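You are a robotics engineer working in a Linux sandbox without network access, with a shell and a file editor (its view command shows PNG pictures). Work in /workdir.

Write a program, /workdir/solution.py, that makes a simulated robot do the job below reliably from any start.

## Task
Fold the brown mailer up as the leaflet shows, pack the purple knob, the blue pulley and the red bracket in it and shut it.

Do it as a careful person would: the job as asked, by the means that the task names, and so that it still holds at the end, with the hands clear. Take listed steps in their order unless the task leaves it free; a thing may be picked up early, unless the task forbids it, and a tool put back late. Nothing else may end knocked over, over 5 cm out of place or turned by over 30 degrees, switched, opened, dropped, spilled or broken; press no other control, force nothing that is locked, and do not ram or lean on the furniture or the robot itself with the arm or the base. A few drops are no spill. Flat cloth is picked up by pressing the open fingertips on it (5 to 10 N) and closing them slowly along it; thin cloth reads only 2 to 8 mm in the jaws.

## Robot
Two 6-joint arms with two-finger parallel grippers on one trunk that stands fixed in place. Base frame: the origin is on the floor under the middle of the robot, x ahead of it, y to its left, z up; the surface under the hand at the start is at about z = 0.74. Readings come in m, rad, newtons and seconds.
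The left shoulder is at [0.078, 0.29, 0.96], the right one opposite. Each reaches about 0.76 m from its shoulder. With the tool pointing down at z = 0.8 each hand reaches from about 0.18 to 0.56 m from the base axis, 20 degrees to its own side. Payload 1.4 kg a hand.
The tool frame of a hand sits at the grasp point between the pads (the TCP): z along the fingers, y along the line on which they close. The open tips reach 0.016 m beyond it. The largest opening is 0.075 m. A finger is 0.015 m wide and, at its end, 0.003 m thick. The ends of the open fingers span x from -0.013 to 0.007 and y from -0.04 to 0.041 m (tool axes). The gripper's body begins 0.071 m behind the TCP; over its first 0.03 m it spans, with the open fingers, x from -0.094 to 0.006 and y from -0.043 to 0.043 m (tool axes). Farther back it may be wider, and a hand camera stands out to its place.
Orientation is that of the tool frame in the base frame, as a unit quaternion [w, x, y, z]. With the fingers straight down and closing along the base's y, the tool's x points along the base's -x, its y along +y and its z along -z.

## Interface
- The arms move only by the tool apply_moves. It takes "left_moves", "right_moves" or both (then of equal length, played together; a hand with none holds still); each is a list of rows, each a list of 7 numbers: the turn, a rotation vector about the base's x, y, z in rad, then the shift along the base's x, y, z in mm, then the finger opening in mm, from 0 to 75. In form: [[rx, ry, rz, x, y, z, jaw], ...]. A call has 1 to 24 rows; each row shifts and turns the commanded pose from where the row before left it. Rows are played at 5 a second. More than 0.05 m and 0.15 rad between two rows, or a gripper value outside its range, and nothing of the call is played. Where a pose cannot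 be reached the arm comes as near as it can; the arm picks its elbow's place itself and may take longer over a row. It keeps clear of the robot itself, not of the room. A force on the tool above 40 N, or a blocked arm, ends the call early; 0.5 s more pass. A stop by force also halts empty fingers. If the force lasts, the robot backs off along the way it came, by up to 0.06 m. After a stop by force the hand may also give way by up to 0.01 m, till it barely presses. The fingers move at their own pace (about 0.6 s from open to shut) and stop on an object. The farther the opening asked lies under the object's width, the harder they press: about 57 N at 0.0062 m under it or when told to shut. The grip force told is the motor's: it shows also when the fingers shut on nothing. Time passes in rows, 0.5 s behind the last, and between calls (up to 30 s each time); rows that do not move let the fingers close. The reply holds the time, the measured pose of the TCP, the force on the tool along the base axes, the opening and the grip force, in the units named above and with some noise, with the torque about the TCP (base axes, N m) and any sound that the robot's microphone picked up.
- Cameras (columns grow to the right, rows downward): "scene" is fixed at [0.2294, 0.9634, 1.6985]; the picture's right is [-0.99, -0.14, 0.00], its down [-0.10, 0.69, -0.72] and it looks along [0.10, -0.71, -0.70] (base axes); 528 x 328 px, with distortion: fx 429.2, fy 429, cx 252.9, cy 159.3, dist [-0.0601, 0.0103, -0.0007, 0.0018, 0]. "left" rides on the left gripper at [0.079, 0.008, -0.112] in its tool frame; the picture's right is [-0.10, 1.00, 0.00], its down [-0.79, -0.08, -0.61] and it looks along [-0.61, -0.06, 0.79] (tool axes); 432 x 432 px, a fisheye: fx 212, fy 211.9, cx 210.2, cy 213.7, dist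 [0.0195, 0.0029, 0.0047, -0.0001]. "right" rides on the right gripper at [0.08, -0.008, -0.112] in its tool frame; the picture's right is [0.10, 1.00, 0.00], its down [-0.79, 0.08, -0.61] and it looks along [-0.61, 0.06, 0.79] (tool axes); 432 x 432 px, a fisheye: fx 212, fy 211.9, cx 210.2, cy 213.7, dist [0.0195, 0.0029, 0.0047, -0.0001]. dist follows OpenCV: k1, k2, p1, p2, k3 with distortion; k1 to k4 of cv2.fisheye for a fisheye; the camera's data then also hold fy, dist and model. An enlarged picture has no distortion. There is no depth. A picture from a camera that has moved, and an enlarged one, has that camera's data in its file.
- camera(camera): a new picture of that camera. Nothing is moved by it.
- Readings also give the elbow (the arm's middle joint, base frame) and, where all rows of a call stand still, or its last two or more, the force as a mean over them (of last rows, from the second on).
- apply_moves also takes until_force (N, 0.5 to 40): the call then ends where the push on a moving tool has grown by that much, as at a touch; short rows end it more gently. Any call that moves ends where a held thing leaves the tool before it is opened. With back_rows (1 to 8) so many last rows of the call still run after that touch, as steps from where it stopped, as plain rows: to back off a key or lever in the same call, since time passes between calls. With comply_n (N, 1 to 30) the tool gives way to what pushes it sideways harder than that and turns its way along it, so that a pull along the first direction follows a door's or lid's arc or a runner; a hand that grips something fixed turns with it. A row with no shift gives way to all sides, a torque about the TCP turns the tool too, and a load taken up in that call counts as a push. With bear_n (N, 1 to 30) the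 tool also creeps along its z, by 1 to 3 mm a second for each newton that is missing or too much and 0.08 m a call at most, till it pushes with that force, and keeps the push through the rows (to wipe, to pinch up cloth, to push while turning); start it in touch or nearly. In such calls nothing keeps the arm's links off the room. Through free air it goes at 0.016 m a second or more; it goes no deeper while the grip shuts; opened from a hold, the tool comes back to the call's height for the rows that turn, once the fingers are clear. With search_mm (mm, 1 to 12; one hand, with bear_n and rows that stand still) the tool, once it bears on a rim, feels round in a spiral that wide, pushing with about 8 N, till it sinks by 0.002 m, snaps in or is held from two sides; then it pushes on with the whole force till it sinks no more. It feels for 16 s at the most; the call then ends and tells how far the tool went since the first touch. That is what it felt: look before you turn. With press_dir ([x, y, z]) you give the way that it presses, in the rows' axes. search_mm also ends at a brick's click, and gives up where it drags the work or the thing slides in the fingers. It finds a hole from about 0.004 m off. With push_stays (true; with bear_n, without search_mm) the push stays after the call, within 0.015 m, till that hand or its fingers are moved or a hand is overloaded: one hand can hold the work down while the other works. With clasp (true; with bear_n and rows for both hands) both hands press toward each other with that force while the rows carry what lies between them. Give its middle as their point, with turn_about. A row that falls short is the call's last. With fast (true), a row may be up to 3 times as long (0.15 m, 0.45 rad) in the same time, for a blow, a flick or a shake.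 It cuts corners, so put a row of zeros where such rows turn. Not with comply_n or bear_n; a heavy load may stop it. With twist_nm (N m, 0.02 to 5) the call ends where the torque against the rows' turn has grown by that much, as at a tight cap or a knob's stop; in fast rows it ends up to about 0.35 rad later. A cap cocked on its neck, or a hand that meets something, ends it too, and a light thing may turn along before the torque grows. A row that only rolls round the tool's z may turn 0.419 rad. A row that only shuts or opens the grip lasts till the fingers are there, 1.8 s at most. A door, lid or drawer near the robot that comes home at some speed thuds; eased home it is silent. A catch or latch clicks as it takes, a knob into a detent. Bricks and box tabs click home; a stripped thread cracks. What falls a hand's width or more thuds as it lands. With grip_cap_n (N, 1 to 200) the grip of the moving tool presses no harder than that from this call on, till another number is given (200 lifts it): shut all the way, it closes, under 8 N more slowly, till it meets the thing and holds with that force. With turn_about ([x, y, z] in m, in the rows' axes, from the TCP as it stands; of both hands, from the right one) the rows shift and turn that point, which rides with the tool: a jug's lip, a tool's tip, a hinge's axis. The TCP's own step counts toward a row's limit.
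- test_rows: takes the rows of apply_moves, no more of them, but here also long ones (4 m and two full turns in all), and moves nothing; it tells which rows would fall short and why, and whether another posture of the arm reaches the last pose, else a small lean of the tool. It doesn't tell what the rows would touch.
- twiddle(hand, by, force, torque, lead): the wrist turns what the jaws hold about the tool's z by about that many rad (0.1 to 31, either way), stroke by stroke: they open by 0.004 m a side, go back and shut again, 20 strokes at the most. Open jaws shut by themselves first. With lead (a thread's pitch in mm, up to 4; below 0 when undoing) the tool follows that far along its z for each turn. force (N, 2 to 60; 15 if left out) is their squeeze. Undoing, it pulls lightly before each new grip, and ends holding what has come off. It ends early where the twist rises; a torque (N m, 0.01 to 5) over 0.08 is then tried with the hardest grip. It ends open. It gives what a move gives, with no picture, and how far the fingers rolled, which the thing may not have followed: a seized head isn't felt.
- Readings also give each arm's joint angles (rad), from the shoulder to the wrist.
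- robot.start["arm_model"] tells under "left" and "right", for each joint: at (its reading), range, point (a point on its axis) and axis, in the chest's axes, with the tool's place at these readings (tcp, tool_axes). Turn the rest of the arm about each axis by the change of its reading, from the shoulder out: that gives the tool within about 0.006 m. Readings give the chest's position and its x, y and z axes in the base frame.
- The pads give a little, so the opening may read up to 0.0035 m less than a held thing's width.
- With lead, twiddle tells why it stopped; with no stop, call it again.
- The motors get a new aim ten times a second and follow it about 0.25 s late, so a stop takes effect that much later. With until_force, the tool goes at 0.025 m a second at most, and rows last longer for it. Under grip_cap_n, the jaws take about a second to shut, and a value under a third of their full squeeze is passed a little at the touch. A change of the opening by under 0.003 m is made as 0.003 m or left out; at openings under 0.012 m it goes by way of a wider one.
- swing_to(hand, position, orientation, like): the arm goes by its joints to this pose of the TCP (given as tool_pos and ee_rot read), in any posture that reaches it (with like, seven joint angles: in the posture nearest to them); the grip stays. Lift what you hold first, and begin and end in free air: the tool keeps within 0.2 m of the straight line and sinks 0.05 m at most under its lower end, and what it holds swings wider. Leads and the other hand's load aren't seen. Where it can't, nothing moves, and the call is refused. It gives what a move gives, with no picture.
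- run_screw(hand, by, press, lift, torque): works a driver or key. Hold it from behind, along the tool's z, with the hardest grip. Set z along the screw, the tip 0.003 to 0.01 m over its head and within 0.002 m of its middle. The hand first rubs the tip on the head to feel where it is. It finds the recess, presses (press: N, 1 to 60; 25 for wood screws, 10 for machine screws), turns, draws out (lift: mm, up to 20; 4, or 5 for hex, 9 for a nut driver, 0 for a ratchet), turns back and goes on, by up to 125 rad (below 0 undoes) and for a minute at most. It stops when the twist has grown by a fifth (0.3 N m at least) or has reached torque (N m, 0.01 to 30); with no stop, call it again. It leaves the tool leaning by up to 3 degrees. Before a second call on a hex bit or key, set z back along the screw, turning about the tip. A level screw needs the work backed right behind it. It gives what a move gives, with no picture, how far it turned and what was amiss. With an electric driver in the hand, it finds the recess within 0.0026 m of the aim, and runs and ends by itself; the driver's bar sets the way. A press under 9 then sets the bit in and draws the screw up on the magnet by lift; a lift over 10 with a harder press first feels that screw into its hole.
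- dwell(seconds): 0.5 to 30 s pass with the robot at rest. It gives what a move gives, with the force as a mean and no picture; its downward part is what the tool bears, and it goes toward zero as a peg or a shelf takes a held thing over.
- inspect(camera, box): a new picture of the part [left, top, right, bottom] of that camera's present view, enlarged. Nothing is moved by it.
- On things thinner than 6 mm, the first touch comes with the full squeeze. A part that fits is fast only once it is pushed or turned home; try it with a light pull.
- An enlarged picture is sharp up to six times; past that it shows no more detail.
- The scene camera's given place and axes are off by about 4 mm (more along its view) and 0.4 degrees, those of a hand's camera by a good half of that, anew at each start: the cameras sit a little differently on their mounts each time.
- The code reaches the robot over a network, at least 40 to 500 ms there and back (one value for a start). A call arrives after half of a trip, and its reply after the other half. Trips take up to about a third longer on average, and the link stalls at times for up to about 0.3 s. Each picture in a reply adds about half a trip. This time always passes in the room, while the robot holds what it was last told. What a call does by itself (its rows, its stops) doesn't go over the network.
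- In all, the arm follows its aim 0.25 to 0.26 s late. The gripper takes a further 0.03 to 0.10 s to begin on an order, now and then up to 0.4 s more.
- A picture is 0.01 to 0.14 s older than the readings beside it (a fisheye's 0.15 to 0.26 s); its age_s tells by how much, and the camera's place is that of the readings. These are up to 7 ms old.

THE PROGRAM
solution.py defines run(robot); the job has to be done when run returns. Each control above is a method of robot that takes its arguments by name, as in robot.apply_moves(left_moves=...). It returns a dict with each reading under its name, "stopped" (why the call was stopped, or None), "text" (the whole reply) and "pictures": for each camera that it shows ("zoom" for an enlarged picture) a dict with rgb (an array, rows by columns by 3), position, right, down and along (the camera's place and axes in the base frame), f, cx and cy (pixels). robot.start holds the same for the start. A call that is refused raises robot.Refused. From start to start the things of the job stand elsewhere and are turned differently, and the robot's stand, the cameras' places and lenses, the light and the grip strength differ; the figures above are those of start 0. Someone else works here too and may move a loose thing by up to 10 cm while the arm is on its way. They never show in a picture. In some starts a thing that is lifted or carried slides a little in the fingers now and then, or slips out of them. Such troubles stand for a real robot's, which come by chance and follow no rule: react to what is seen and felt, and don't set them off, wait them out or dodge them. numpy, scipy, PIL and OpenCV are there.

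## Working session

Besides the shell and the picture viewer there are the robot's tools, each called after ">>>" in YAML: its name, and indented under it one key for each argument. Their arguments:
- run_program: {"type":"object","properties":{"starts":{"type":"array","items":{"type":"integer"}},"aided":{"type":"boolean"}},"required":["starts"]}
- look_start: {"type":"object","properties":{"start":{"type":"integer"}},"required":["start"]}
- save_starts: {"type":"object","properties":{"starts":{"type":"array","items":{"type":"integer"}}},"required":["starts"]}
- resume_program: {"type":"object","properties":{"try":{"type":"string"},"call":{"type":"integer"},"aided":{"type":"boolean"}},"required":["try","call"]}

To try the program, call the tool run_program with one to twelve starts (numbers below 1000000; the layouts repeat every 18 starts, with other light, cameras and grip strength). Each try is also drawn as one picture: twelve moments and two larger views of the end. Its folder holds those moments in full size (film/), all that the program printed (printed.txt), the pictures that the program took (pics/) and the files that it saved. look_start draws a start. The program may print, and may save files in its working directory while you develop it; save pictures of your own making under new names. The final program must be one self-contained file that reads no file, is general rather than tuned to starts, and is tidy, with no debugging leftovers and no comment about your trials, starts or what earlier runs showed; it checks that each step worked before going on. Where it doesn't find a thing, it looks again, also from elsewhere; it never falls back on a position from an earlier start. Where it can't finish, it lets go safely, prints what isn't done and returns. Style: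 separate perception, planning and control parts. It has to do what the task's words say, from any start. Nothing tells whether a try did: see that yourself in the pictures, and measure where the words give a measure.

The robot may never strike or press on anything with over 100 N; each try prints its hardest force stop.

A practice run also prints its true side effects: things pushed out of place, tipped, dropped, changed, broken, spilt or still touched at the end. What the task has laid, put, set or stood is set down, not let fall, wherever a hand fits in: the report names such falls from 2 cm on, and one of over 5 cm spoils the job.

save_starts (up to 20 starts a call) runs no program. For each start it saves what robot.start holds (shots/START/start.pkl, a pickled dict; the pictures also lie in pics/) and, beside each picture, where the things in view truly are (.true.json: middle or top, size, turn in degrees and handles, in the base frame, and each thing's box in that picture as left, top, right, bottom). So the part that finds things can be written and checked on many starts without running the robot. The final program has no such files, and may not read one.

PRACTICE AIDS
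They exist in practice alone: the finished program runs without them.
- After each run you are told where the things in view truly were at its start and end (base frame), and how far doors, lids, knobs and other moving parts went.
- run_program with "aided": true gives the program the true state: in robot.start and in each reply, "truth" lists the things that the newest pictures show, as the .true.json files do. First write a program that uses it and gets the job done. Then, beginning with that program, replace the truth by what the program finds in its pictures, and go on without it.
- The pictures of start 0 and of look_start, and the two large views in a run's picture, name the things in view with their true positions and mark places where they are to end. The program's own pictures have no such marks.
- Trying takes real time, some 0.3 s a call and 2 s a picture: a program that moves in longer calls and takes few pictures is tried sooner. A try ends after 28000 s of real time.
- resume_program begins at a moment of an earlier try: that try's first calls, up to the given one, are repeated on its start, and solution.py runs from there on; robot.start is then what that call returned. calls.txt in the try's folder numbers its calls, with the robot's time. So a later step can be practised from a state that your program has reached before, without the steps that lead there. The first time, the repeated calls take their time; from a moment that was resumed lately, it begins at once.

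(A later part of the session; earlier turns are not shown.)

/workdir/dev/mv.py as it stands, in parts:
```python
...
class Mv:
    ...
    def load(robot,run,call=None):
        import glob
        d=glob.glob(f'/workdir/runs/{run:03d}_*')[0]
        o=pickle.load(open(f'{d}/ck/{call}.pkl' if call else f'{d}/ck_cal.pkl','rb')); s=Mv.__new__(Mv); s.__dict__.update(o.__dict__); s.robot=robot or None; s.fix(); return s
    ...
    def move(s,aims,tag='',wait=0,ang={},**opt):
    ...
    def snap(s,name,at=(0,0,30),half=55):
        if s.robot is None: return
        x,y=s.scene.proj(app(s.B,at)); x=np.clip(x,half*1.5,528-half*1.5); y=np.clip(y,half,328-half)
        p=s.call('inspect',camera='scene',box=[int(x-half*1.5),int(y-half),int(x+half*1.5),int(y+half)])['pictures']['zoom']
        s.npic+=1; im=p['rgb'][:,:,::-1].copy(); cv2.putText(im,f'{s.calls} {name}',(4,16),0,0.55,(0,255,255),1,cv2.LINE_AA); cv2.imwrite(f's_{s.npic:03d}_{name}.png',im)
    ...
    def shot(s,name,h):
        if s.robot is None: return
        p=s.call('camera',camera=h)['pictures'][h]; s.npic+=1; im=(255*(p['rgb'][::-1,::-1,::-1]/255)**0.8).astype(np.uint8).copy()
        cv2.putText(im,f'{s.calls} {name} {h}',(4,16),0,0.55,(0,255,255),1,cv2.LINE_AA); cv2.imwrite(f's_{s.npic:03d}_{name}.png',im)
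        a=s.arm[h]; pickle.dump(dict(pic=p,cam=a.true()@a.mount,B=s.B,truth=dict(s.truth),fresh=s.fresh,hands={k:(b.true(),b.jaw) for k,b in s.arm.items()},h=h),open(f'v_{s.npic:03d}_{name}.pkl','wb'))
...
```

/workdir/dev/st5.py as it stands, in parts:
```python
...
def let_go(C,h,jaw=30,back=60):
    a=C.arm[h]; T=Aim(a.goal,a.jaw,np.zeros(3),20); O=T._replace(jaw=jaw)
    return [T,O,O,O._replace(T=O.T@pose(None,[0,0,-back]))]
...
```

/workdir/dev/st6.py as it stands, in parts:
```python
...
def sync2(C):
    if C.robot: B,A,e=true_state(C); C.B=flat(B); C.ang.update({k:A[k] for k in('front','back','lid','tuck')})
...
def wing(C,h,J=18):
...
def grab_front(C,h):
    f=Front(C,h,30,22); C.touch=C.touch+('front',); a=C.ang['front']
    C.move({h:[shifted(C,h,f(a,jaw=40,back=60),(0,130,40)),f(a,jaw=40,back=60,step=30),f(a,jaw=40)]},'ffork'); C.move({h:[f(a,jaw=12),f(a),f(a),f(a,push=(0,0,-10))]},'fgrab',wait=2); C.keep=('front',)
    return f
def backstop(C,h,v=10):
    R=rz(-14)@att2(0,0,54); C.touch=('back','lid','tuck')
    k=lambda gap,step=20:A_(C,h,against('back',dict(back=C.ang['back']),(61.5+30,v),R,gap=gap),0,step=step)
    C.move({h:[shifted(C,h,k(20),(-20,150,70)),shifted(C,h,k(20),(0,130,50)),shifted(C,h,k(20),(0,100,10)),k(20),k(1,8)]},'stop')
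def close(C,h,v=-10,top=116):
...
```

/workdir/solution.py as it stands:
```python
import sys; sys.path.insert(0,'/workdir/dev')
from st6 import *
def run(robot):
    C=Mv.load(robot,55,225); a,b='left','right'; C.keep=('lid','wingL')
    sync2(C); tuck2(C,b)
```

```bash
cd /workdir; cat dev/steps.py dev/st2.py
```

```text
from mv import *
cosd=lambda a:np.cos(np.radians(a)); sind=lambda a:np.sin(np.radians(a))
def at(C,h,**fixed):
    return lambda p,**kw:aim(C.B,SIDE[h],p,**{**fixed,**kw})
def hold(C,h,u,v,force=15,above=25,**kw):
    f=at(C,h,**kw)
    return [f((u,v,above))],[f((u,v,THICK),step=10),f((u,v,THICK),push=(0,0,-force))]
def local_err(C,h): return C.B[:3,:3].T@C.err(h)*[1,SIDE[h],1]
def truth_angles(C): return {k:C.truth['brown mailer '+v]['now'] for k,v in TRUE.items() if 'brown mailer '+v in C.truth}
def pry(C,h,hinge,out,R,rise=36,N=8,others=({},{}),yaw=0,finger=1,extra=(0,0),above=80,jaw=46):
    """lift the free edge that lies R beyond the hinge point in direction out"""
    o=np.array(out,float); f=at(C,h,yaw=yaw,lean=8*o+extra,jaw=jaw,finger=finger); H=np.array(hinge,float)
    P=lambda x,z:(*(H+o*x),z); push=lambda a,b:(*(-a*o),-b)
    C.move({h:[f(P(R+6,above)),f(P(R+6,15))],**others[0]})
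    C.move({h:[f(P(R+6,0),step=8),f(P(R+6,0),push=push(0,6))],**others[1]},'touch'); C.level(h); C.locate()
    C.move({h:[f(P(R+2,0),push=push(2,6)),f(P(R-1,0),push=push(4,6)),f(P(R-1,0),push=push(6,5)),f(P(R-1,0),push=push(N,3))]},'edge')
    C.move({h:[f(P(R-1,2),push=push(N,0))]+[f(P((R-1)*cosd(a),2+R*sind(a)),push=push(N,0),step=4) for a in np.linspace(0,rise,5)[1:]]},'carry')
    return f,P
def back_wall(C,h='left',fore=-18):
    o=OTHER[h]
    up,down=hold(C,o,165,10,force=18,yaw=0,lean=(-18,22),jaw=0)
    C.touch=('wingL','lid','back','tuck','bearL')
    f,P=pry(C,h,(197,87),(0,1),49,36,8,({o:up},{o:down}),extra=(fore,0),above=60)
    C.move({h:[f(P(46,32)),f(P(60,30))]},'off')
    back_over(C,h,fore)
def back_over(C,h='left',fore=-18):
    o=OTHER[h]; C.touch=('wingL','lid','back','tuck','bearL')
    off,_=hold(C,o,165,10,force=18,yaw=0,lean=(-18,22),jaw=0); up,down=hold(C,o,-35,15,yaw=-70,lean=(-10,30),jaw=20)
    w=at(C,h,lean=(-5,48)); w0=at(C,h,lean=(fore+4,48))
    C.move({h:[w0((185,152,30)),w0((185,144,3),step=8)],o:off+up+down},'ready')
    C.move({h:[w0((185,110,3),step=6)]},'wedge')
    arc=lambda a,r,v,**kw:w((61.5+r*cosd(a),v,r*sind(a)),step=10,**kw)
    C.move({h:[w0((179,98,21),step=8),arc(25,110,88)]},'a25')
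    C.move({h:[arc(40,90,80),arc(55,72,78)]},'a55')
    C.move({h:[arc(70,60,76),arc(85,52,76)]},'a85')
    C.move({h:[arc(100,50,76),arc(115,50,76)]},'a115'); C.shot('a115',o)
    C.move({h:[arc(128,50,76),arc(140,50,76)]},'a140'); C.shot('a140',h)
    C.dwell(4)
    C.move({h:[arc(110,50,76),arc(80,55,76),arc(50,70,80),w((110,170,60))]},'free')
MIR=np.diag([1,-1,1,1.])
def local(C,h,T): return C.B@(T if h=='left' else MIR@T@MIR)
def held(C,h,panel,G,jaw=0):
    return lambda step=10,push=(0,0,0),**ang:Aim(local(C,h,panel_poses(ang)[panel]@G),jaw,C.B[:3,:3]@(np.array(push,float)*[1,SIDE[h],1]),step)
def back_pinch(C,h='left',fore=-14,phi=35):
    o=OTHER[h]; C.touch=('wingL','lid','back','tuck','bearL')
    off,_=hold(C,o,165,10,force=18,yaw=0,lean=(-18,22),jaw=0); up,down=hold(C,o,0,-25,20,yaw=-20,lean=(-15,25),jaw=0)
    R=rx(-90)@ry(fore)@DOWN; G=pose(R,np.array([197,87+22,THICK/2])-R@[-1.5,0,TIP])
    T=panel_poses(dict(wingL=phi))['wingL']@G
    def fork(v,z,J=30,step=8): return Aim(local(C,h,pose(T[:3,:3],np.array([197,v,z])-T[:3,:3]@[-1.5,J/2,TIP])),J,np.zeros(3),step)
    g=held(C,h,'wingL',G)
    C.move({h:[fork(150,30,step=30),fork(142,6)],o:off+up+down},'ready')
    C.move({h:[fork(120,7),g(wingL=phi,step=5)._replace(jaw=8),g(wingL=phi)]},'pinch',wait=3)
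    for th,la in ((20,0),(45,-5),(70,-25),(95,-50),(120,-75),(135,-90),(150,-105)):
        C.move({h:[g(wingL=phi,back=th,lid=la)]},f'th{th}')
    C.shot('over',o); C.dwell(3)
    C.move({h:[g(wingL=phi,back=th,lid=la) for th,la in((130,-85),(110,-68),(88,-50))]},'back')
    T=g(wingL=phi,back=88,lid=-50); C.move({h:[T._replace(jaw=25),T._replace(jaw=25),T._replace(jaw=25,T=T.T@pose(None,[0,0,-45]))]},'free'); C.shot('free',h)
def wing_grip(C,h,th,phi,fore,lid=0,B=None,push=(0,0,0),step=12,jaw=0,lift=0):
    R=rx(-90)@ry(fore)@DOWN; G=pose(R,np.array([197,120,THICK/2])-R@[-3,0,TIP-11])
    T=pose(None,[0,0,lift])@panel_poses(dict(back=th,lid=lid,wingL=phi))['wingL']@G; B=C.B if B is None else B
    return Aim(B@(T if h=='left' else MIR@T@MIR),jaw,B[:3,:3]@(np.array(push,float)*[1,SIDE[h],1]),step)
def back2(C,h='left',goal=pose(None,[410,0,TABLE])):
    o=OTHER[h]; C.touch=('wingL','lid','back','tuck','bearL')
    off,_=hold(C,o,165,10,force=18,yaw=0,lean=(-18,22),jaw=0); fl=lambda:hold(C,o,-25,-10,20,yaw=-20,lean=(-15,25),jaw=0); up,down=fl()
    g=lambda *a,**k:wing_grip(C,h,*a,**k); T=g(0,35,-14).T
    def fork(v,z,J=30,step=8):
        R=(inv(C.B)@T)[:3,:3]; R=R if h=='left' else MIR[:3,:3]@R@MIR[:3,:3]
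        return Aim(local(C,h,pose(R,np.array([200,v,z])-R@[-1.5,J/2,TIP])),J,np.zeros(3),step)
    C.move({h:[fork(150,30,step=30),fork(142,6)],o:off+up+down},'ready')
    C.move({h:[fork(120,7),g(0,35,-14,step=5,jaw=8),g(0,35,-14)]},'pinch',wait=3)
    C.move({h:[g(20,35,-14),g(45,30,-5)]},'45')
    C.move({h:[g(60,25,10)]},'60',wait=2)
    C.move({h:[g(75,18,18)]},'75',wait=2)
    C.move({h:[g(90,10,22)]},'90',wait=2)
    C.move({h:[g(96,10,22)]},'96',wait=2)
    C.move({h:[g(90,10,22)]},'90',wait=2)
    C.move({h:[g(70,15,18)]},'70',wait=2)
    C.move({h:[g(55,18,15)]},'55',wait=2)
    C.move({o:up},'off')
    C.move({h:[g(55,18,15,B=goal,lift=3),g(55,18,15,B=goal)]},'moved'); C.B=goal; C.shot('moved',o)
    if C.robot: C.status('goal',h)
    C.locate(); up,down=fl()
    C.move({o:up+down},'hold')
    C.move({h:[g(75,12,25),g(95,4,40,push=(0,0,-4)),g(115,0,48,push=(0,0,-10))]},'115')
    C.move({o:up+[at(C,o,yaw=-20,lean=(-10,30))((-60,150,110))]},'off')
    C.move({h:[g(130,-3,48,lid=-3,push=(0,0,-10))]},'130')
    C.move({h:[g(146,-5,48,lid=-5,push=(0,0,-10))]},'146'); C.shot('over',o); C.dwell(4,'held')
    C.move({h:[g(125,0,48,push=(0,0,-6)),g(105,0,48,push=(0,0,-2)),g(87,0,48)]},'87')
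    T=g(87,0,48,jaw=25); C.move({h:[T,T,T._replace(T=T.T@pose(None,[0,0,-45]))]},'free'); C.shot('free',h)
def front_wall(C,h='left'):
    o=OTHER[h]; C.touch=('front','floor','fearL','fearR')
    far=at(C,o,yaw=-60,lean=(-10,30))((-30,130,110)); f0=at(C,h,yaw=-60,lean=(-8,0),jaw=36)
    C.move({h:[f0((-20,190,140)),f0((-125,110,100))],o:[far]},"ready")
    pry2(C,h,(-61.5,-21),(-1,0),58.5,38,10,holder(C,o,32,30,yaw=-90,lean=(-5,36)),yaw=-90,finger=-1,jaw=24,extra=(0,24),above=70,force=24,tilt=15)
    H=holder(C,o,22,65,yaw=-90,lean=(-10,36)); shift=[holder(C,o,32,30,yaw=-90,lean=(-5,36))(15),H(15),H(THICK,step=10),H(THICK,push=(0,0,-24))]
    def g(a,push=3,lean=12):
        d=np.array([-cosd(a),sind(a)]); n=np.array([sind(a),cosd(a)]); pad=np.array([-sind(lean),cosd(lean)])
        tip=58.5*d-1.4*n-15*pad if a<90-lean else 43.5*d-1.4*n
        return at(C,h,yaw=-90,lean=(-lean,22),jaw=36,finger=-1,step=8)((-61.5+tip[0],68,1.4+tip[1]),push=(push*n[0],0,push*n[1]))
    s=at(C,h,yaw=-90,lean=(-12,22),jaw=36,finger=-1)
    C.move({h:[s((-130,68,34)),s((-128,68,4),step=10)],o:shift},'seat')
    C.move({h:[s((-116,68,4),step=5),g(30),g(42)]},'42')
    C.move({h:[g(a) for a in(54,66,78,90)]},'90')
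    C.move({h:[g(a,4) for a in(105,120,135,150)]},'150'); C.shot('over',o); C.dwell(4,'held')
    C.move({h:[g(a,0) for a in(130,110,90,80)]+[s((-68,68,75))]},'free'); C.shot('free',h)

def pry2(C,h,hinge,out,R,rise,N,holder,yaw=0,finger=1,extra=(0,0),above=80,jaw=46,force=22,up=30,tilt=8):
    """holder: function(z,push,step) in the other hand's frame"""
    g=OTHER[h]; o=np.array(out,float); f=at(C,h,yaw=yaw,lean=tilt*o+extra,jaw=jaw,finger=finger); H=np.array(hinge,float)
    P=lambda x,z:(*(H+o*x),z); push=lambda a,b:(*(-a*o),-b); back=lambda a:holder(THICK,push=(a*o[0],-a*o[1],-force))
    C.move({h:[f(P(R+7,above)),f(P(R+7,15))],g:[holder(max(above,up)),holder(up)]})
    C.move({h:[f(P(R+7,0),step=8),f(P(R+7,0),push=push(0,6))],g:[holder(THICK,step=10),back(0)]},'touch'); C.level(h)
    C.move({h:[f(P(R+2,0),push=push(2,6)),f(P(R-1,0),push=push(4,6)),f(P(R-1,0),push=push(6,5)),f(P(R-1,0),push=push(N,3))],g:[back(0),back(1),back(2.5),back(N/2)]},'edge')
    C.move({h:[f(P(R-1,2),push=push(N,0))]+[f(P((R-1)*cosd(a),2+R*sind(a)),push=push(N,0),step=4) for a in np.linspace(0,rise,5)[1:]]},'carry')
    e=R*cosd(rise),R*sind(rise)
    C.move({h:[f(P(e[0]+6,e[1])),f(P(R+10,e[1]))],g:[back(0)]},'off')
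    return f,P
def holder(C,h,u,v,**kw):
    f=at(C,h,**kw); return lambda z,**k:f((u,v,z),**k)
def front2(C,h='left',N=10,V=19,top=152):
    o=OTHER[h]; C.touch=('front','floor','fearL','fearR'); v=30
    H=lambda z,back=None,**k:at(C,o,yaw=-92,lean=(-11,41))((25,24,z),push=(0,0,0) if back is None else (-back,0,-V),**k)
    f=lambda u,z,push=(0,0,0),t=15,s=18,step=30:at(C,h,yaw=-90,finger=-1,jaw=24,lean=(-t,s))((u,v,z),push=push,step=step)
    far=at(C,o,yaw=-70,lean=(-10,35))((-10,100,110)); f0=at(C,h,yaw=-60,lean=(-8,10),jaw=24)
    C.move({h:[f0((-20,190,140)),f0((-125,110,100)),f(-127,70),f(-127,15)],o:[far,far,far,H(75),H(25)]},'ready')
    C.move({h:[f(-127,0,step=8),f(-127,0,(0,0,-6))],o:[H(THICK,step=10),H(THICK,0)]},'touch'); C.level(h)
    C.move({h:[f(-122,0,(2,0,-6)),f(-119,0,(4,0,-6)),f(-119,0,(6,0,-5)),f(-119,0,(N,0,-3))],o:[H(THICK,b) for b in(0,1,3,N*0.6)]},'edge')
    def g(a):
        r=np.interp(a,[25,50,80],[57.5,51,44]); lag=np.interp(a,[25,50,80],[0,7,0]); n=np.array([sind(a),0,cosd(a)]); M=0.0042*(0.45*a+6)/0.044
        w=np.interp(a,[25,55],[1,0]); push=w*np.array([N,0,0])+(1-w)*M*n; b=a-lag
        return f(-61.5-r*cosd(b)-(1-w)*1.4*n[0],2+r*sind(b),push,t=np.interp(a,[90,145],[15,32]),s=np.interp(a,[25,110],[18,42]),step=5 if a<50 else 9),H(THICK,0.6*push[0])
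    def go(angles,tag):
        P=[g(a) for a in angles]; C.ang['front']=angles[-1]; C.move({h:[p[0] for p in P],o:[p[1] for p in P]},tag)
    go([0,4,8,12,16,20,25],'25'); go([29,33,37,41,45,50,58],'58'); go([66,74,82,90],'90'); go([100,110,120],'120'); go([128,136,144,top],'over')
    C.shot('over',o); C.dwell(5,'held'); go([140,125,110],'110')
    C.ang['front']=80; C.move({h:[f(-66,46,s=35),f(-71,50,s=30),f(-71,80,s=30)],o:[H(THICK,0),H(THICK,0),H(THICK,0),H(30)]},'free'); C.shot('free',h)
class Wing:
    """poses of a hand that pinches the lid's wing"""
    def __init__(s,C,h,u=182): s.C,s.h,s.u,s.dv=C,h,u,0
    def T(s,th,phi,fore,pitch=0,lift=0,lid=0):
        R=rx(-90)@ry(fore)@DOWN; G=pose(R,np.array([s.u,120,THICK/2])-R@[-3,0,TIP-11])
        return pose(None,[0,s.dv,lift])@about([-61.5,0,THICK/2],[0,-1,0],np.radians(pitch))@panel_poses(dict(back=th,wingL=phi,lid=lid))['wingL']@G
    def __call__(s,th,phi,fore,pitch=0,lift=0,lid=0,B=None,push=(0,0,0),step=14,jaw=0):
        B=s.C.B if B is None else B; T=s.T(th,phi,fore,pitch,lift,lid)
        return Aim(B@(T if s.h=='left' else MIR@T@MIR),jaw,B[:3,:3]@(np.array(push,float)*[1,SIDE[s.h],1]),step)
    def refit(s,th,phi,fore):
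        g=lambda T:app(T,[-3,0,TIP-11]); p=g(inv(s.C.B)@s.C.arm[s.h].true())*[1,SIDE[s.h],1]; n=g(s.T(th,phi,fore)); rad=lambda p:np.hypot(p[0]-61.5,p[2]-1.4)
        s.u+=np.clip(rad(p)-rad(n),-6,6); s.dv+=p[1]-n[1]; s.C.log('refit',round(s.u,1),round(s.dv,1),np.round(p-n))
def back3(C,h='left',goal=pose(None,[400,0,TABLE])):
    o=OTHER[h]; C.touch=('wingL','lid','back','tuck','bearL'); g=Wing(C,h)
    off,_=hold(C,o,165,10,force=18,yaw=0,lean=(-18,22),jaw=0); fl=lambda:hold(C,o,-25,0,20,yaw=-20,lean=(-15,25),jaw=0); up,down=fl()
    def fork(v,z,J=30,step=8):
        R=g.T(0,35,-14)[:3,:3]; return Aim(local(C,h,pose(R,np.array([g.u+3,v,z])-R@[-1.5,J/2,TIP])),J,np.zeros(3),step)
    C.move({h:[fork(150,30,step=30),fork(142,6)],o:off+up+down},'ready')
    C.move({h:[fork(120,7),g(0,35,-14,step=5,jaw=8),g(0,35,-14)]},'pinch',wait=3)
    C.move({h:[g(20,35,-14),g(45,30,-5),g(60,25,10),g(75,18,18),g(98,10,22)]},'98',wait=3)
    C.move({h:[g(75,15,18),g(55,18,15)]},'55'); C.ang['back']=55
    C.move({o:up},'off')
    C.move({h:[g(55,18,15,B=goal,lift=3),g(55,18,15,B=goal)]},'moved'); C.B=goal
    C.locate(); g.refit(55,18,15)
    up,down=hold(C,o,-88,0,18,above=30,yaw=-30,lean=(-15,25),jaw=0)
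    C.move({o:up+down},'hold')
    C.move({h:[g(50,18,15,10),g(45,15,18,25),g(42,12,22,40),g(42,10,24,52)]},'pitch',wait=6); C.snap('pitch',at=(0,0,100),half=80)
    C.move({o:[up[0],hold(C,o,-110,60,above=70,yaw=-30,lean=(-15,25))[0][0]]},'off')
    C.move({h:[g(45,12,22,40),g(48,15,18,25),g(50,18,15,10),g(52,18,15)]},'down')
    C.locate(); g.refit(52,18,15); up,down=fl(); C.ang['front']=22
    C.move({o:[hold(C,o,-25,0,above=60,yaw=-20,lean=(-15,25))[0][0]]+up+down},'hold')
    C.move({h:[g(75,12,25),g(94,4,38,push=(0,0,-3))]},'94'); C.ang['back']=94
    C.move({h:[g(96,4,39,push=(0,0,-6))],o:up+[at(C,o,yaw=-20,lean=(-15,25))((-85,0,75)),at(C,o,yaw=-20,lean=(-10,30))((-90,190,110))]},'off')
    for th,l in ((108,-2),(122,-5),(137,-8),(150,-10)): C.move({h:[g(th,0,44,lid=l,push=(0,0,-6))]},str(th)); C.ang['back']=th
    C.shot('over',o); C.dwell(6,'held')
    C.move({h:[g(125,0,44,lid=-5,push=(0,0,-4)),g(105,0,44,lid=-4,push=(0,0,-2)),g(90,0,44,lid=-3)]},'87'); C.ang['back']=87
    T=g(90,0,44,lid=-3,jaw=30); C.move({h:[T,T,T._replace(T=T.T@pose(None,[0,0,-70]))]},'free'); C.shot('free',h)
from steps import *
def back_rest(C,g,h='left'):
    o=OTHER[h]; C.touch=('wingL','lid'); fl=at(C,o,yaw=-30,lean=(-22,25)); fw=at(C,o,yaw=-30,lean=(-15,25))
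    C.ang=dict(back=50,wingL=18); C.touch=('wingL','lid','front')
    C.move({h:[g(50,18,15,10),g(45,15,18,25),g(42,12,22,40),g(42,10,24,52)]},'pitch',wait=6,ang=dict(back=42,pitch=52,front=52))
    C.move({h:[g(44,12,22,40),g(47,15,18,26)]},'26',ang=dict(back=47,pitch=26,front=26))
    C.move({o:[fw((-88,0,THICK)),fw((-88,0,45))]},'off')
    C.move({h:[g(50,18,15,10),g(52,18,15)]},'down',ang=dict(back=52,pitch=0,front=24))
    C.locate(); g.refit(52,18,15); C.touch=('wingL','lid')
    C.move({o:[fl((-35,0,45)),fl((-35,0,15)),fl((-35,0,THICK),step=10),fl((-35,0,THICK),push=(0,0,-20))]},'hold')
    C.move({h:[g(75,12,25),g(94,4,38,push=(0,0,-3))]},'94',ang=dict(back=94,wingL=4))
    C.move({h:[g(96,4,39,push=(0,0,-6))],o:[fl((-35,0,THICK)),fl((-42,0,20)),fl((-85,0,45)),at(C,o,yaw=-20,lean=(-15,30))((-100,190,110))]},'off')
    for th,l in ((122,-5),(150,-10)): C.move({h:[g(th-14,0,44,lid=l+2,push=(0,0,-6)),g(th,0,44,lid=l,push=(0,0,-6))]},str(th),ang=dict(back=th,lid=l,wingL=0))
    C.dwell(6,'held')
    C.move({h:[g(125,0,44,lid=-5,push=(0,0,-4)),g(105,0,44,lid=-4,push=(0,0,-2)),g(88,0,44,lid=-3)]},'87',ang=dict(back=88,lid=-3))
    T=g(88,0,44,lid=-3,jaw=30); C.move({h:[T,T,T._replace(T=T.T@pose(None,[0,0,-70]))]},'free',ang=dict(back=82,lid=0))
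def front3(C,h='left',V=22,top=152):
    o=OTHER[h]; C.touch=('front',); v=30; C.locate()
    H=lambda z,back=None,**k:at(C,o,yaw=-100,lean=(-14,36))((36,38,z),push=(0,0,0) if back is None else (-back,0,-V),**k)
    f=lambda u,z,push=(0,0,0),t=22,s=30,step=30:at(C,h,yaw=-90,finger=-1,jaw=24,lean=(-t,s))((u,v,z),push=push,step=step)
    far=at(C,o,yaw=-80,lean=(-13,38))((-20,90,100)); f0=at(C,h,yaw=-60,lean=(-8,15),jaw=26)
    C.move({h:[f0((-30,200,140)),f0((-125,110,100)),f(-130,70),f(-130,40),f(-127,9,step=10)],o:[far,far,far,H(75),H(20),H(THICK,step=10),H(THICK,0)]},'seat')
    def g(a,load=1):
        d=np.array([-cosd(a),sind(a)]); n=np.array([sind(a),cosd(a)]); t=np.interp(a,[90,145],[22,32]); pad=np.array([-sind(t),cosd(t)])
        tip=58.5*d-1.4*n-13*pad if a<90-t else 45.5*d-1.4*n; F=load*4*(np.array([cosd(t),sind(t)]) if a<90-t else n)
        return f(-61.5+tip[0],1.4+tip[1]-1.5,(F[0],0,F[1]),t=t,s=np.interp(a,[30,100],[30,41]),step=9),H(THICK,F[0])
    def go(angles,tag,load=1):
        P=[g(a,load) for a in angles]; C.move({h:[p[0] for p in P],o:[p[1] for p in P]},tag,ang=dict(front=angles[-1]))
    go([24,32,40],'40'); go([48,56,64],'64'); go([72,80,90],'90'); go([100,110,120],'120'); go([128,136,144,top],'over')
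    C.shot('over',o); C.dwell(6,'held'); go([140,125,110],'110',0.5)
    C.move({h:[f(-66,46,s=35),f(-73,50,s=30),f(-73,80,s=30)],o:[H(THICK,0),H(THICK,0),H(THICK,0),H(30)]},'free',ang=dict(front=85)); C.shot('free',h)
```

```bash
cd /workdir; cat dev/fast.py dev/body.py dev/dry.py dev/mont.py dev/pnp.py; cat runs/057_start13/log.txt
```

```text
"""analytic IK + signed clearances (box frame, left-hand view)"""
from mv import *
from scipy.spatial import ConvexHull
RNG=np.array([[-148,173],[-88,118],[2,175],[-88,88],[2,178],[-118,118.]])
L2=264.; L3=np.hypot(245,60); A3=np.arctan2(60,245)
def ik_left(T):
    """T in the base frame for the left arm. returns q (deg), shoulder, elbow, j4, W, axis5, axis4, reach margin"""
    W=app(T,[-44,0,-166.3]); az=np.arctan2(W[1]-300,W[0]-60); er=np.array([np.cos(az),np.sin(az),0]); et=np.array([-er[1],er[0],0]); ez=np.array([0,0,1.])
    z=T[:3,2]; phi=np.arctan2(z[2],z@er); yaw=np.arcsin(np.clip(z@et,-1,1))
    if phi>1.6: phi-=2*np.pi
    d=np.cos(phi)*er+np.sin(phi)*ez; up=-np.sin(phi)*er+np.cos(phi)*ez
    J4=W-74*d; S=np.array([60,300,960.])+20*er; w=J4-S; r,hh=w@er,w[2]; D=np.hypot(r,hh)
    c=np.clip((D*D+L2*L2-L3*L3)/(2*D*L2),-1,1); e2=np.arctan2(hh,r)+np.arccos(c); E=S+L2*(np.cos(e2)*er+np.sin(e2)*ez)
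    e3=np.arctan2((J4-E)[2],(J4-E)@er)-A3
    x=T[:3,0]; q6=np.arctan2(-x@np.cross(up,z),-x@up)
    q=np.degrees([-az,np.pi/2-e2,e2-e3,e3-phi,np.pi/2+yaw,q6])
    return q,S,E,J4,W,up,et,L2+L3-D
def hull(P):
    e=ConvexHull(P).equations; return np.unique(np.round(e,4),axis=0)
_F=hull(FINGER)
def sd_box(P,x,y,z):
    lo=np.array([x[0],y[0],z[0]]); hi=np.array([x[1],y[1],z[1]]); d=np.maximum(lo-P,P-hi)
    return np.linalg.norm(np.maximum(d,0),axis=1)+np.minimum(d.max(1),0)
def sd_cyl(P,a,b,r):
    a=np.asarray(a,float); d=np.asarray(b,float)-a; L=np.linalg.norm(d); d=d/L; t=(P-a)@d; rad=np.linalg.norm(P-a-t[:,None]*d,axis=1)-r; ax=np.abs(t-L/2)-L/2
    return np.hypot(np.maximum(rad,0),np.maximum(ax,0))+np.minimum(np.maximum(rad,ax),0)
class Hand:
    def __init__(s,h,T,jaw):
        s.h,s.T,s.jaw=h,T,jaw; M=np.eye(4) if h=='left' else np.diag([1,-1,1,1.])
        s.q,*g,s.reach=ik_left(M@T@M); S,E,J4,W,up,et=[v*np.diag(M)[:3] for v in g]; s.W=W
        s.cyl={'j5':(W+20*up,W+85*up,31),'j4':(J4-35*et,J4+35*et,33),'l4':(J4,W+45*up,25),'fore':(E,J4,33),'elb':(E-45*et,E+45*et,40)}
    def margin(s): return min(np.min(s.q-RNG[:,0]),np.min(RNG[:,1]-s.q),s.reach/2)
    def parts(s,P):
        Q=app(inv(s.T),P); o={}
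        for n,sg in (('f+',1),('f-',-1)):
            A=Q*[1,sg,1]-[0,s.jaw/2,0]; o[n]=(A@_F[:,:3].T+_F[:,3]).max(1)
            o['rail'+n[1]]=sd_box(A,(-92,6),(-46,36),(-71,-61))
        o['palm']=sd_box(Q,(-96,8),(-45,45),(-96,-71)); o['tube']=sd_cyl(Q,(-44,0,-96),(-44,0,-196),30)
        o['cam']=np.minimum(sd_box(Q,(-14,75),(-14,14),(-128,-116)),sd_box(Q,(66,98),(-24,24),(-138,-100)))
        for k,c in s.cyl.items(): o[k]=sd_cyl(P,*c)
        return o
    def points(s):
        from body import _tube
        return np.concatenate([app(s.T,hand_points(s.jaw)[::2])]+[_tube(*c,24) for c in s.cyl.values()])
def _samples(poly,step=12):
    E=[a+(b-a)*t for a,b in zip(poly,np.roll(poly,-1,0)) for t in np.arange(0,1,step/max(np.linalg.norm(b-a),step))]
    lo,hi=poly.min(0),poly.max(0); G=[(u,v) for u in np.arange(lo[0]+8,hi[0]-4,16) for v in np.arange(lo[1]+8,hi[1]-4,16) if cv2.pointPolygonTest(poly.astype('f4'),(float(u),float(v)),False)>0]
    P=np.array(E+G); return np.c_[P,np.full(len(P),THICK/2)]
SAMP={k:_samples(v[3]) for k,v in PANELS.items()}
def box_cloud(B,ang):
    PT=panel_poses(ang); return np.concatenate([app(B@PT[k],v) for k,v in SAMP.items()]),np.concatenate([[k]*len(v) for k,v in SAMP.items()])
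def report(B,ang,hands,touch=(),cloud=None):
    """name -> clearance; fingers may touch the panels in `touch` and the floor"""
    P,lab=cloud or box_cloud(B,ang); o={}; pts={}; ok=np.isin(lab,list(touch)+['floor'])|(P[:,2]<TABLE+3)
    for H in hands:
        c=H.h[0]; o[c+'.joint']=H.margin(); pts[H.h]=Q=H.points()
        for k,d in H.parts(P).items():
            if k[0]=='f' and len(k)==2: d=np.where(ok,99,d+4)
            i=d.argmin(); o[f'{c}.{k}/{lab[i]}']=d[i]-1.4
        Z=app(inv(H.T),Q)[:,2]; o[c+'.tbl']=Q[Z<-25,2].min()-TABLE
        o[c+'.plat']=np.hypot(np.maximum(Q[:,0]-160,0),np.maximum(Q[:,2]-850,0)).min()-10
    if len(hands)==2:
        for k,d in hands[0].parts(pts[hands[1].h]).items(): o['hh.'+k]=d.min()-4
    return o
def brief(o,lim=15): return ' '.join(f'{k}:{v:.0f}' for k,v in sorted(o.items(),key=lambda t:t[1]) if v<lim)
def search(f,x0,sig,lo,hi,n=40,pop=24,seed=0):
    g=np.random.default_rng(seed); m=np.array(x0,float); s=np.array(sig,float); best=(f(m),m)
    for it in range(n):
        X=np.clip(m+s*g.standard_normal((pop,len(m))),lo,hi); v=np.array([f(x) for x in X]); i=np.argsort(-v)[:pop//4]
        if v[i[0]]>best[0]: best=(v[i[0]],X[i[0]])
        s=0.75*s+0.25*np.sqrt(((X[i]-m)**2).mean(0)); m=X[i].mean(0)
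    return best
def soft(vals,t=3):
    v=np.array(list(vals)); return v.min()-t*np.log(np.exp(-(v-v.min())/t).sum())
def std(x=395,y=0,yaw=0): return pose(rz(yaw),[x,y,TABLE])
def hand(B,h,p,**kw):
    a=aim(B,SIDE[h],p,**kw); return Hand(h,a.T,a.jaw)
if __name__=='__main__':
    C=Mv.load(None,27,53); g=np.random.default_rng(0)
    for h in HANDS:
        for _ in range(3):
            q=np.radians([20,20,90,40,90,0]+g.uniform(-40,40,6)); H=Hand(h,C.arm[h].kin.fk(q),0); print(h,np.round(H.q-np.degrees(q),1))
    t=time.time(); B=std(); cl=box_cloud(B,dict(back=80))
    for _ in range(20): o=report(B,None,[hand(B,'left',(-120,0,0),yaw=-90,lean=(0,20)),hand(B,'right',(20,30,3),yaw=-90,lean=(0,36))],cloud=cl)
    print((time.time()-t)/20,brief(o))
from geo import *
def _box(x,y,z,step=14):
    g=[np.linspace(a,b,max(2,int(np.ceil((b-a)/step))+1)) for a,b in (x,y,z)]
    P=np.stack(np.meshgrid(*g,indexing='ij'),-1); m=np.ones(P.shape[:3],bool); m[1:-1,1:-1,1:-1]=False
    return P[m]
def _tube(a,b,r,step=16):
    a,b=np.array(a,float),np.array(b,float); d=unit(b-a); e=unit(np.cross(d,[0.31,0.57,0.76])); f=np.cross(d,e)
    t=np.linspace(0,2*np.pi,max(6,int(2*np.pi*r/step)),endpoint=False); ring=r*(np.cos(t)[:,None]*e+np.sin(t)[:,None]*f)
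    n=max(2,int(np.linalg.norm(b-a)/step)+2)
    return np.concatenate([(np.linspace(a,b,n)[:,None]+ring).reshape(-1,3),[a,b]])
def _finger():
    z=np.array([16,8,0,-10,-20,-30,-41,-47,-60.]); back=np.array([-7,-15,-23,-32,-42,-52,-70,-92,-92.]); th=np.array([2.5,4,5.5,9,13,18,22,24,24])
    return np.array([(x,y,zz) for zz,b,t in zip(z,back,th) for x in np.linspace(b,5,int((5-b)/10)+2) for y in (0,t)])
FINGER=_finger()
PALM=np.concatenate([_box((-96,8),(-45,45),(-96,-71)),_tube((-44,0,-96),(-44,0,-196),30),_box((-14,75),(-14,14),(-128,-116)),_box((66,98),(-24,24),(-138,-100))])
RAIL=_box((-92,6),(-46,36),(-71,-61),20)
def hand_points(jaw):
    f=np.concatenate([FINGER,RAIL])+[0,jaw/2,0]
    return np.concatenate([f,f*[1,-1,1],PALM])
def arm_points(kin,q):
    T,p,a=kin.chain(q); W=app(T,[-44,0,-166]); d=unit(p[4]-W)
    return np.concatenate([_tube(W+20*d,W+85*d,31,22),_tube(p[3]-35*a[3],p[3]+35*a[3],33,22),_tube(p[3],W+45*d,25,22),_tube(p[2],p[3],33,30),_tube(p[2]-45*a[2],p[2]+45*a[2],40,30),_tube(p[1],p[2],35,30)])
"""dry run of solution.py: python3 dev/dry.py"""
import sys,os,runpy
sys.path.insert(0,'/workdir/dev')
os.makedirs('/tmp/dry',exist_ok=True); os.chdir('/tmp/dry')
runpy.run_path('/workdir/solution.py')['run'](None)
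import sys,glob,cv2
sys.path.insert(0,'/workdir/dev')
from montage import grid
f=sorted(sum([glob.glob(a) for a in sys.argv[3:]],[]))
sc=float(sys.argv[2])
ims=[cv2.resize(cv2.imread(x),None,fx=sc,fy=sc,interpolation=cv2.INTER_AREA if sc<1 else cv2.INTER_CUBIC) for x in f]
cv2.imwrite('/workdir/view/a.png',grid(ims,int(sys.argv[1])))
from geo import *
OP,ON=outline_samples()
def sample(img,xy):
    return cv2.remap(img,xy[...,0].astype('f4'),xy[...,1].astype('f4'),cv2.INTER_LINEAR,borderMode=cv2.BORDER_CONSTANT)
def edge_hits(cam,img,P,N,Tcb,reach):
    X=app(Tcb,P); p=cam.proj_cam(X); d=np.cross(N,[0,0,1]); t=cam.proj_cam(app(Tcb,P+d))-p; t=unit(t); n=np.stack([t[:,1],-t[:,0]],1)
    n*=np.sign(np.sum(n*(cam.proj_cam(app(Tcb,P+N))-p),1))[:,None]
    o=np.arange(-reach-4,reach+4.01,0.5)
    S=sample(img,p[:,None]+n[:,None]*o[None,:,None])
    R=S[...,0]; hue=(S[...,0]-S[...,1])/(S[...,0]+S[...,1]+10); yel=(S[...,1]-S[...,2])/(S[...,1]+S[...,2]+10)
    g=(R[:,6:-10]-R[:,10:-6]); card=(hue[:,:-16]>0.02)&(hue[:,:-16]<0.25)&(yel[:,:-16]>0.05); green=hue[:,16:]<-0.06
    g=g*card*green; k=g.argmax(1); i=np.arange(len(k)); ok=(g[i,k]>12)&(k>0)&(k<g.shape[1]-1)
    G=(R[:,6:-10]-R[:,10:-6]); k=np.clip(k,1,g.shape[1]-2); a,b,c=G[i,k-1],G[i,k],G[i,k+1]
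    off=o[8:-8][k]+0.5*np.clip(0.5*(a-c)/np.minimum(a-2*b+c,-1e-6),-1,1)
    return ok,p+n*off[:,None],n
def fit_flat(cam,Tcb,reaches=(25,20,12,8,5,3,3)):
    img=cv2.GaussianBlur(cam.rgb.astype('f4'),(0,0),0.7)
    for reach in reaches:
        ok,q,n=edge_hits(cam,img,OP,ON,Tcb,reach)
        P,q,n=OP[ok],q[ok],n[ok]
        if len(P)<15: return Tcb,0,9
        for _ in range(4):
            f=lambda x:np.sum((cam.proj_cam(app(Tcb@pose(rotv(x[3:]/200),x[:3]),P))-q)*n,1)
            r=f(np.zeros(6)); J=np.stack([(f(e*.01)-r)/.01 for e in np.eye(6)],1)
            w=1/(1+(r/(0.25*reach))**2)
            x=-np.linalg.solve(J.T@(J*w[:,None])+1e-3*reach*np.eye(6),J.T@(w*r))
            Tcb=Tcb@pose(rotv(x[3:]/200),x[:3])
    return Tcb,len(P),np.median(np.abs(r))
def draw(cam,Tcb,ang={},scale=2,im=None,col=(0,255,255)):
    if im is None: im=cv2.resize(cam.rgb[:,:,::-1],None,fx=scale,fy=scale,interpolation=cv2.INTER_CUBIC)
    T=panel_poses(ang)
    for k,(_,_,_,poly) in PANELS.items():
        pts=np.concatenate([np.linspace(a,b,6)[:-1] for a,b in zip(poly,np.roll(poly,-1,0))])
        px=(cam.proj_cam(app(Tcb@T[k],np.c_[pts,np.full(len(pts),THICK)]))+.5)*scale-.5
        cv2.polylines(im,[np.clip(px*8,-1e5,1e5).astype(np.int32)],True,col,1,cv2.LINE_AA,3)
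    return im
if __name__=='__main__':
    import pickle,json
    for s in range(18):
        d=pickle.load(open(f'shots/{s}/start.pkl','rb'))
        th=sum([json.load(open(f'shots/{s}/pics/000_{c}.true.json'))['things'] for c in ['scene','left','right']],[])
        B=truth_box(th)
        for h in ['left','right']:
            cam=Cam(d['pictures'][h]); Tcb,n,e=fit_flat(cam,inv(cam.T)@B)
            C=B@inv(Tcb); D=C@inv(cam.T); tool=tool_read(d,h)
            print(s,h,n,round(e,2),'cam err',C[:3,3]-cam.T[:3,3],'rot',np.degrees(vec(D[:3,:3])),'tcp err',(D@tool)[:3,3]-tool[:3,3])
[227 t368] t0 r:e(3,-2,-8) F(7,1,1) back=90 lid=3 wingL=1 box(-0,0,-1) 
[229 t369] t16 r:e(0,-3,-8) F(9,0,2) tuck=6 box(-1,1,-2) 
[229 t369]     tuck 6 lid 94 d 32 z -1 f [0.1 0.  3.8] trim [-0.1  0.1  0.8] 0.1
[231 t371] t32 r:e(4,-3,-5) F(7,-2,3) tuck=11 box(-3,2,-2) 
[231 t371]     tuck 11 lid 94 d 31 z -0 f [-0.7  0.6  5.3] trim [-0.5  0.4  1.2] 0.0
[233 t372] t48 r:e(8,-4,2) F(11,-0,7) tuck=14 box(-4,2,-3) 
[233 t372]     tuck 14 lid 95 d 31 z 0 f [-3.1  1.7  7.2] trim [-1.2  1.2  0.9] 0.0
[235 t373] t64 r:e(8,-3,4) F(3,-4,8) tuck=30 box(-4,2,-3) 
[235 t373]     tuck 30 lid 95 d 27 z 1 f [-3.6  2.2  9.1] trim [-1.8  1.7  0.3] 0.1
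[237 t375] t80 r:e(2,-1,-6) F(-0,-2,8) tuck=85 box(-4,2,-3) 
[237 t375]     tuck 85 lid 95 d 26 z -1 f [3.3 1.2 7.3] trim [-2.1  1.5  1.3] 0.1
[239 t376] t96 r:e(8,-0,-8) F(-4,-4,6) tuck=121 box(-4,2,-3) 
[239 t376]     tuck 121 lid 95 d 24 z -3 f [5.3 0.7 5. ] trim [-3.   1.1  2.7] 0.1
[241 t378] t110 r:e(0,-5,-25) F(1,1,4) r(-3,1,-0) tuck=136 box(-0,0,-1) 
[241 t378]     tuck 136 lid 94 d 50 z -2 f [ 1.1 -1.2  1.8] trim [-3.4  0.4  6.6] 0.7
[243 t379] t122 r:e(7,-5,-17) F(-6,-3,-1) r(-2,-1,-1) w38.1 tuck=142 box(2,-1,0) tilt1
[243 t379]     tuck 142 lid 93 d 46 z -1 f [-1.9 -0.9  1.5] trim [-4.2  0.2  9.2] 1.2
[245 t381] t132 r:e(13,-2,-8) F(-12,-2,-1) r(-1,-2,-1) w31.0 tuck=148 box(4,-2,1) tilt1
[245 t381]     tuck 148 lid 93 d 40 z -1 f [-3.9 -0.9  1.2] trim [-5.6 -0.  10.7] 2.0
[246 t387]   > over back=90.5 lid=1.8 tuck=146.7 wingL=0.6 wingR=1.3 [4.0, -1.0, 1.0] [-0.0, 1.0, 2.0]
[248 t390] toff r:e(3,-2,-4) F(4,2,0) tuck=87 box(3,-1,0) 
[248 t390]   > off back=90.4 lid=1.6 tuck=87.2 wingL=0.6 wingR=1.3 [3.0, -0.0, 0.0] [0.0, -0.0, 1.0]
```

```bash
cd /workdir; ls runs/055_start13 | head -30; cat runs/055_start13/solution.py 2>/dev/null; cat runs/055_start13/log.txt | head -40
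```

```text
calls.txt
ck
film
film.png
log.txt
pics
printed.txt
s_005_end.png
s_006_end.png
solution.py
v_006_end.pkl
import sys; sys.path.insert(0,'/workdir/dev')
from st6 import *
def run(robot):
    C=Mv.load(robot,54,221); a,b='left','right'; C.keep=('lid','wingL'); G=C.arm[a].goal
    sync2(C); tuck(C,b); sync2(C); wing(C,b); sync2(C)
    f=grab_front(C,b)
    C.move({a:let_go(C,a,50,75)},'lidfree'); sync2(C); wing(C,a); sync2(C)
    backstop(C,a)
    C.move({b:let_go(C,b,36,50)},'free'); sync2(C); close(C,b); C.snap('end'); C.shot('end',b)
[225 t366] t0 r:e(2,2,-3) F(-7,-2,-2) back=90 lid=3 wingL=1 box(-0,0,-0) 
[227 t368] t60 r:e(17,-6,3) F(6,-1,4) r(-0,-3,-1) tuck=16 box(-1,2,-2) 
[227 t368]   > 60 back=91.2 lid=4.0 tuck=16.1 wingL=2.4 wingR=1.4 [-2.0, 2.0, 0.0] [-0.0, -0.0, -2.0]
[229 t370] t98 r:e(30,-7,7) F(2,-3,7) r(-0,-6,-3) tuck=21 wingL=3 box(-2,2,-2) 
[229 t370]   > 98 back=91.3 lid=4.0 tuck=21.0 wingL=2.6 wingR=1.4 [-2.0, 2.0, 0.0] [-0.0, -0.0, -2.0]
[231 t372] tover r:e(26,-4,15) F(-1,-3,4) r(2,-5,-2) tuck=25 box(-2,2,-2) 
[231 t372]   > over back=91.3 lid=3.9 tuck=24.7 wingL=2.6 wingR=1.4 [-2.0, 2.0, 0.0] [-0.0, -0.0, -2.0]
[232 t379]   > over back=91.3 lid=3.9 tuck=24.8 wingL=2.7 wingR=1.4 [-2.0, 2.0, 0.0] [-0.0, -0.0, -2.0]
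[234 t382] toff r:e(12,4,5) F(5,2,-0) r(2,-3,-1) tuck=16 box(-4,0,-2) 
[234 t382]   > off back=91.3 lid=2.8 tuck=16.3 wingL=2.6 wingR=1.4 [-5.0, 0.0, 1.0] [-0.0, -0.0, -2.0]
[236 t384] w0 r:e(0,-0,-3) F(1,-1,1) tuck=11 box(2,-2,1) 
[238 t387] w120 r:e(4,1,-0) F(3,-2,-2) lid=1 wingR=121 box(0,-1,1) 
[238 t387]   > 120 back=91.2 lid=1.3 tuck=11.1 wingL=2.2 wingR=121.1 [1.0, -1.0, 1.0] [-0.0, -0.0, 1.0]
[240 t390] wover r:e(8,-3,-1) F(-3,-3,1) wingR=162 box(1,-1,2) 
[240 t390]   > over back=91.0 lid=1.4 tuck=11.1 wingL=2.0 wingR=162.2 [1.0, -1.0, 0.0] [-0.0, -0.0, 2.0]
[241 t397]   > over back=91.0 lid=1.4 tuck=11.1 wingL=2.0 wingR=162.2 [1.0, -1.0, 0.0] [-0.0, -0.0, 2.0]
[243 t399] woff r:e(5,-2,-3) F(2,0,-2) wingR=95 box(1,-1,2) 
[243 t399]   > off back=90.9 lid=1.4 tuck=11.1 wingL=2.0 wingR=94.6 [1.0, -1.0, 0.0] [-0.0, -0.0, 2.0]
[247 t409] ffork r:e(-2,-5,-6) F(-2,-2,1)  box(0,-0,0) 
[249 t412] fgrab r:e(1,-5,-6) F(-1,-1,8) w2.2  box(0,-0,0) 
[251 t415] lidfree l:e(-1,-1,-2) F(-2,-1,-1)  box(0,-0,0) 
[253 t417] w0 l:e(-1,-1,3) F(2,3,0)  box(0,-0,0) 
[255 t421] w120 l:e(-0,-2,-0) F(3,2,0) lid=-2 wingL=119 box(0,-0,0) 
[255 t421]   > 120 back=90.1 lid=-1.6 tuck=11.1 wingL=119.0 wingR=94.6 [0.0, -0.0, 0.0] [0.0, -0.0, -0.0]
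[257 t423] wover l:e(4,4,1) F(-3,2,1) lid=1 wingL=160 box(0,-0,-1) 
[257 t423]   > over back=90.0 lid=1.0 tuck=11.1 wingL=160.5 wingR=94.6 [0.0, -0.0, 0.0] [0.0, -0.0, -0.0]
[258 t430]   > over back=90.0 lid=1.1 tuck=11.1 wingL=160.5 wingR=94.6 [1.0, -0.0, 0.0] [0.0, -0.0, -0.0]
[260 t432] woff l:e(1,-1,3) F(-1,-1,-0) wingL=95 box(0,-0,-1) 
[260 t432]   > off back=90.0 lid=-1.5 tuck=11.1 wingL=95.1 wingR=94.6 [1.0, -1.0, 0.0] [0.0, -0.0, -0.0]
[264 t440] stop l:e(1,1,-0) F(4,1,-1) lid=-1 box(-0,0,-0) 
[265 t443] free r:e(2,0,-1) F(-1,1,-2)  box(-0,0,-0) 
[266 t446] c0 r:e(-0,-3,-4) F(-2,-0,-1) tuck=9 box(-1,-17,14) 
[266 t446]   > c0 back=90.1 lid=0.1 tuck=9.3 wingL=95.0 wingR=94.5 [-1.0, -17.0, 0.0] [-0.0, -0.0, 14.0]
[268 t450] c38 r:e(-11,-4,-13) F(7,4,-0) r(-2,3,1) lid=3 tuck=12 box(-92,-38,20) tilt3
[268 t450]   > c38 back=91.3 lid=3.4 tuck=11.7 wingL=94.9 wingR=94.5 [-91.0, -37.0, 2.0] [-0.0, -3.0, 20.0]
[270 t452] c53 r:e(43,5,6) F(-5,-2,-0) r(2,-8,-1) lid=1 box(-100,-41,20) 
[270 t452]   > c53 back=91.3 lid=1.4 tuck=11.6 wingL=94.9 wingR=94.5 [-99.0, -41.0, 0.0] [-0.0, 0.0, 19.0]
[272 t454] c71 r:e(43,5,24) F(2,3,-0) r(3,-8,-3) lid=5 box(-111,-43,20) tilt1
[272 t454]   > c71 back=91.3 lid=4.6 tuck=11.6 wingL=94.9 wingR=94.4 [-110.0, -43.0, 1.0] [-0.0, -1.0, 19.0]
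[274 t456] rel r:e(0,-8,-11) F(-3,-1,-0) r(-2,1,0) lid=2 box(-131,-49,17) tilt11
```

```bash
cd /workdir; cat > solution.py <<'E'
import sys; sys.path.insert(0,'/workdir/dev')
from st6 import *
def run(robot):
    C=Mv.load(robot,57,248); a,b='left','right'; C.keep=('lid','wingL'); C.ang['tuck']=87
    sync2(C); wing(C,b); sync2(C)
    f=grab_front(C,b)
    C.move({a:let_go(C,a,50,75)},'lidfree'); sync2(C); wing(C,a); sync2(C)
    backstop(C,a)
    C.move({b:let_go(C,b,36,50)},'free'); sync2(C); C.snap('pre'); close(C,b); C.snap('end'); C.shot('end',b)
E
V=c0,c53,shut python3 dev/dry.py
```

```text
stop n28 r.f-/front:3@0 l.joint:6@16
free n8 r.f-/front:3@0
```

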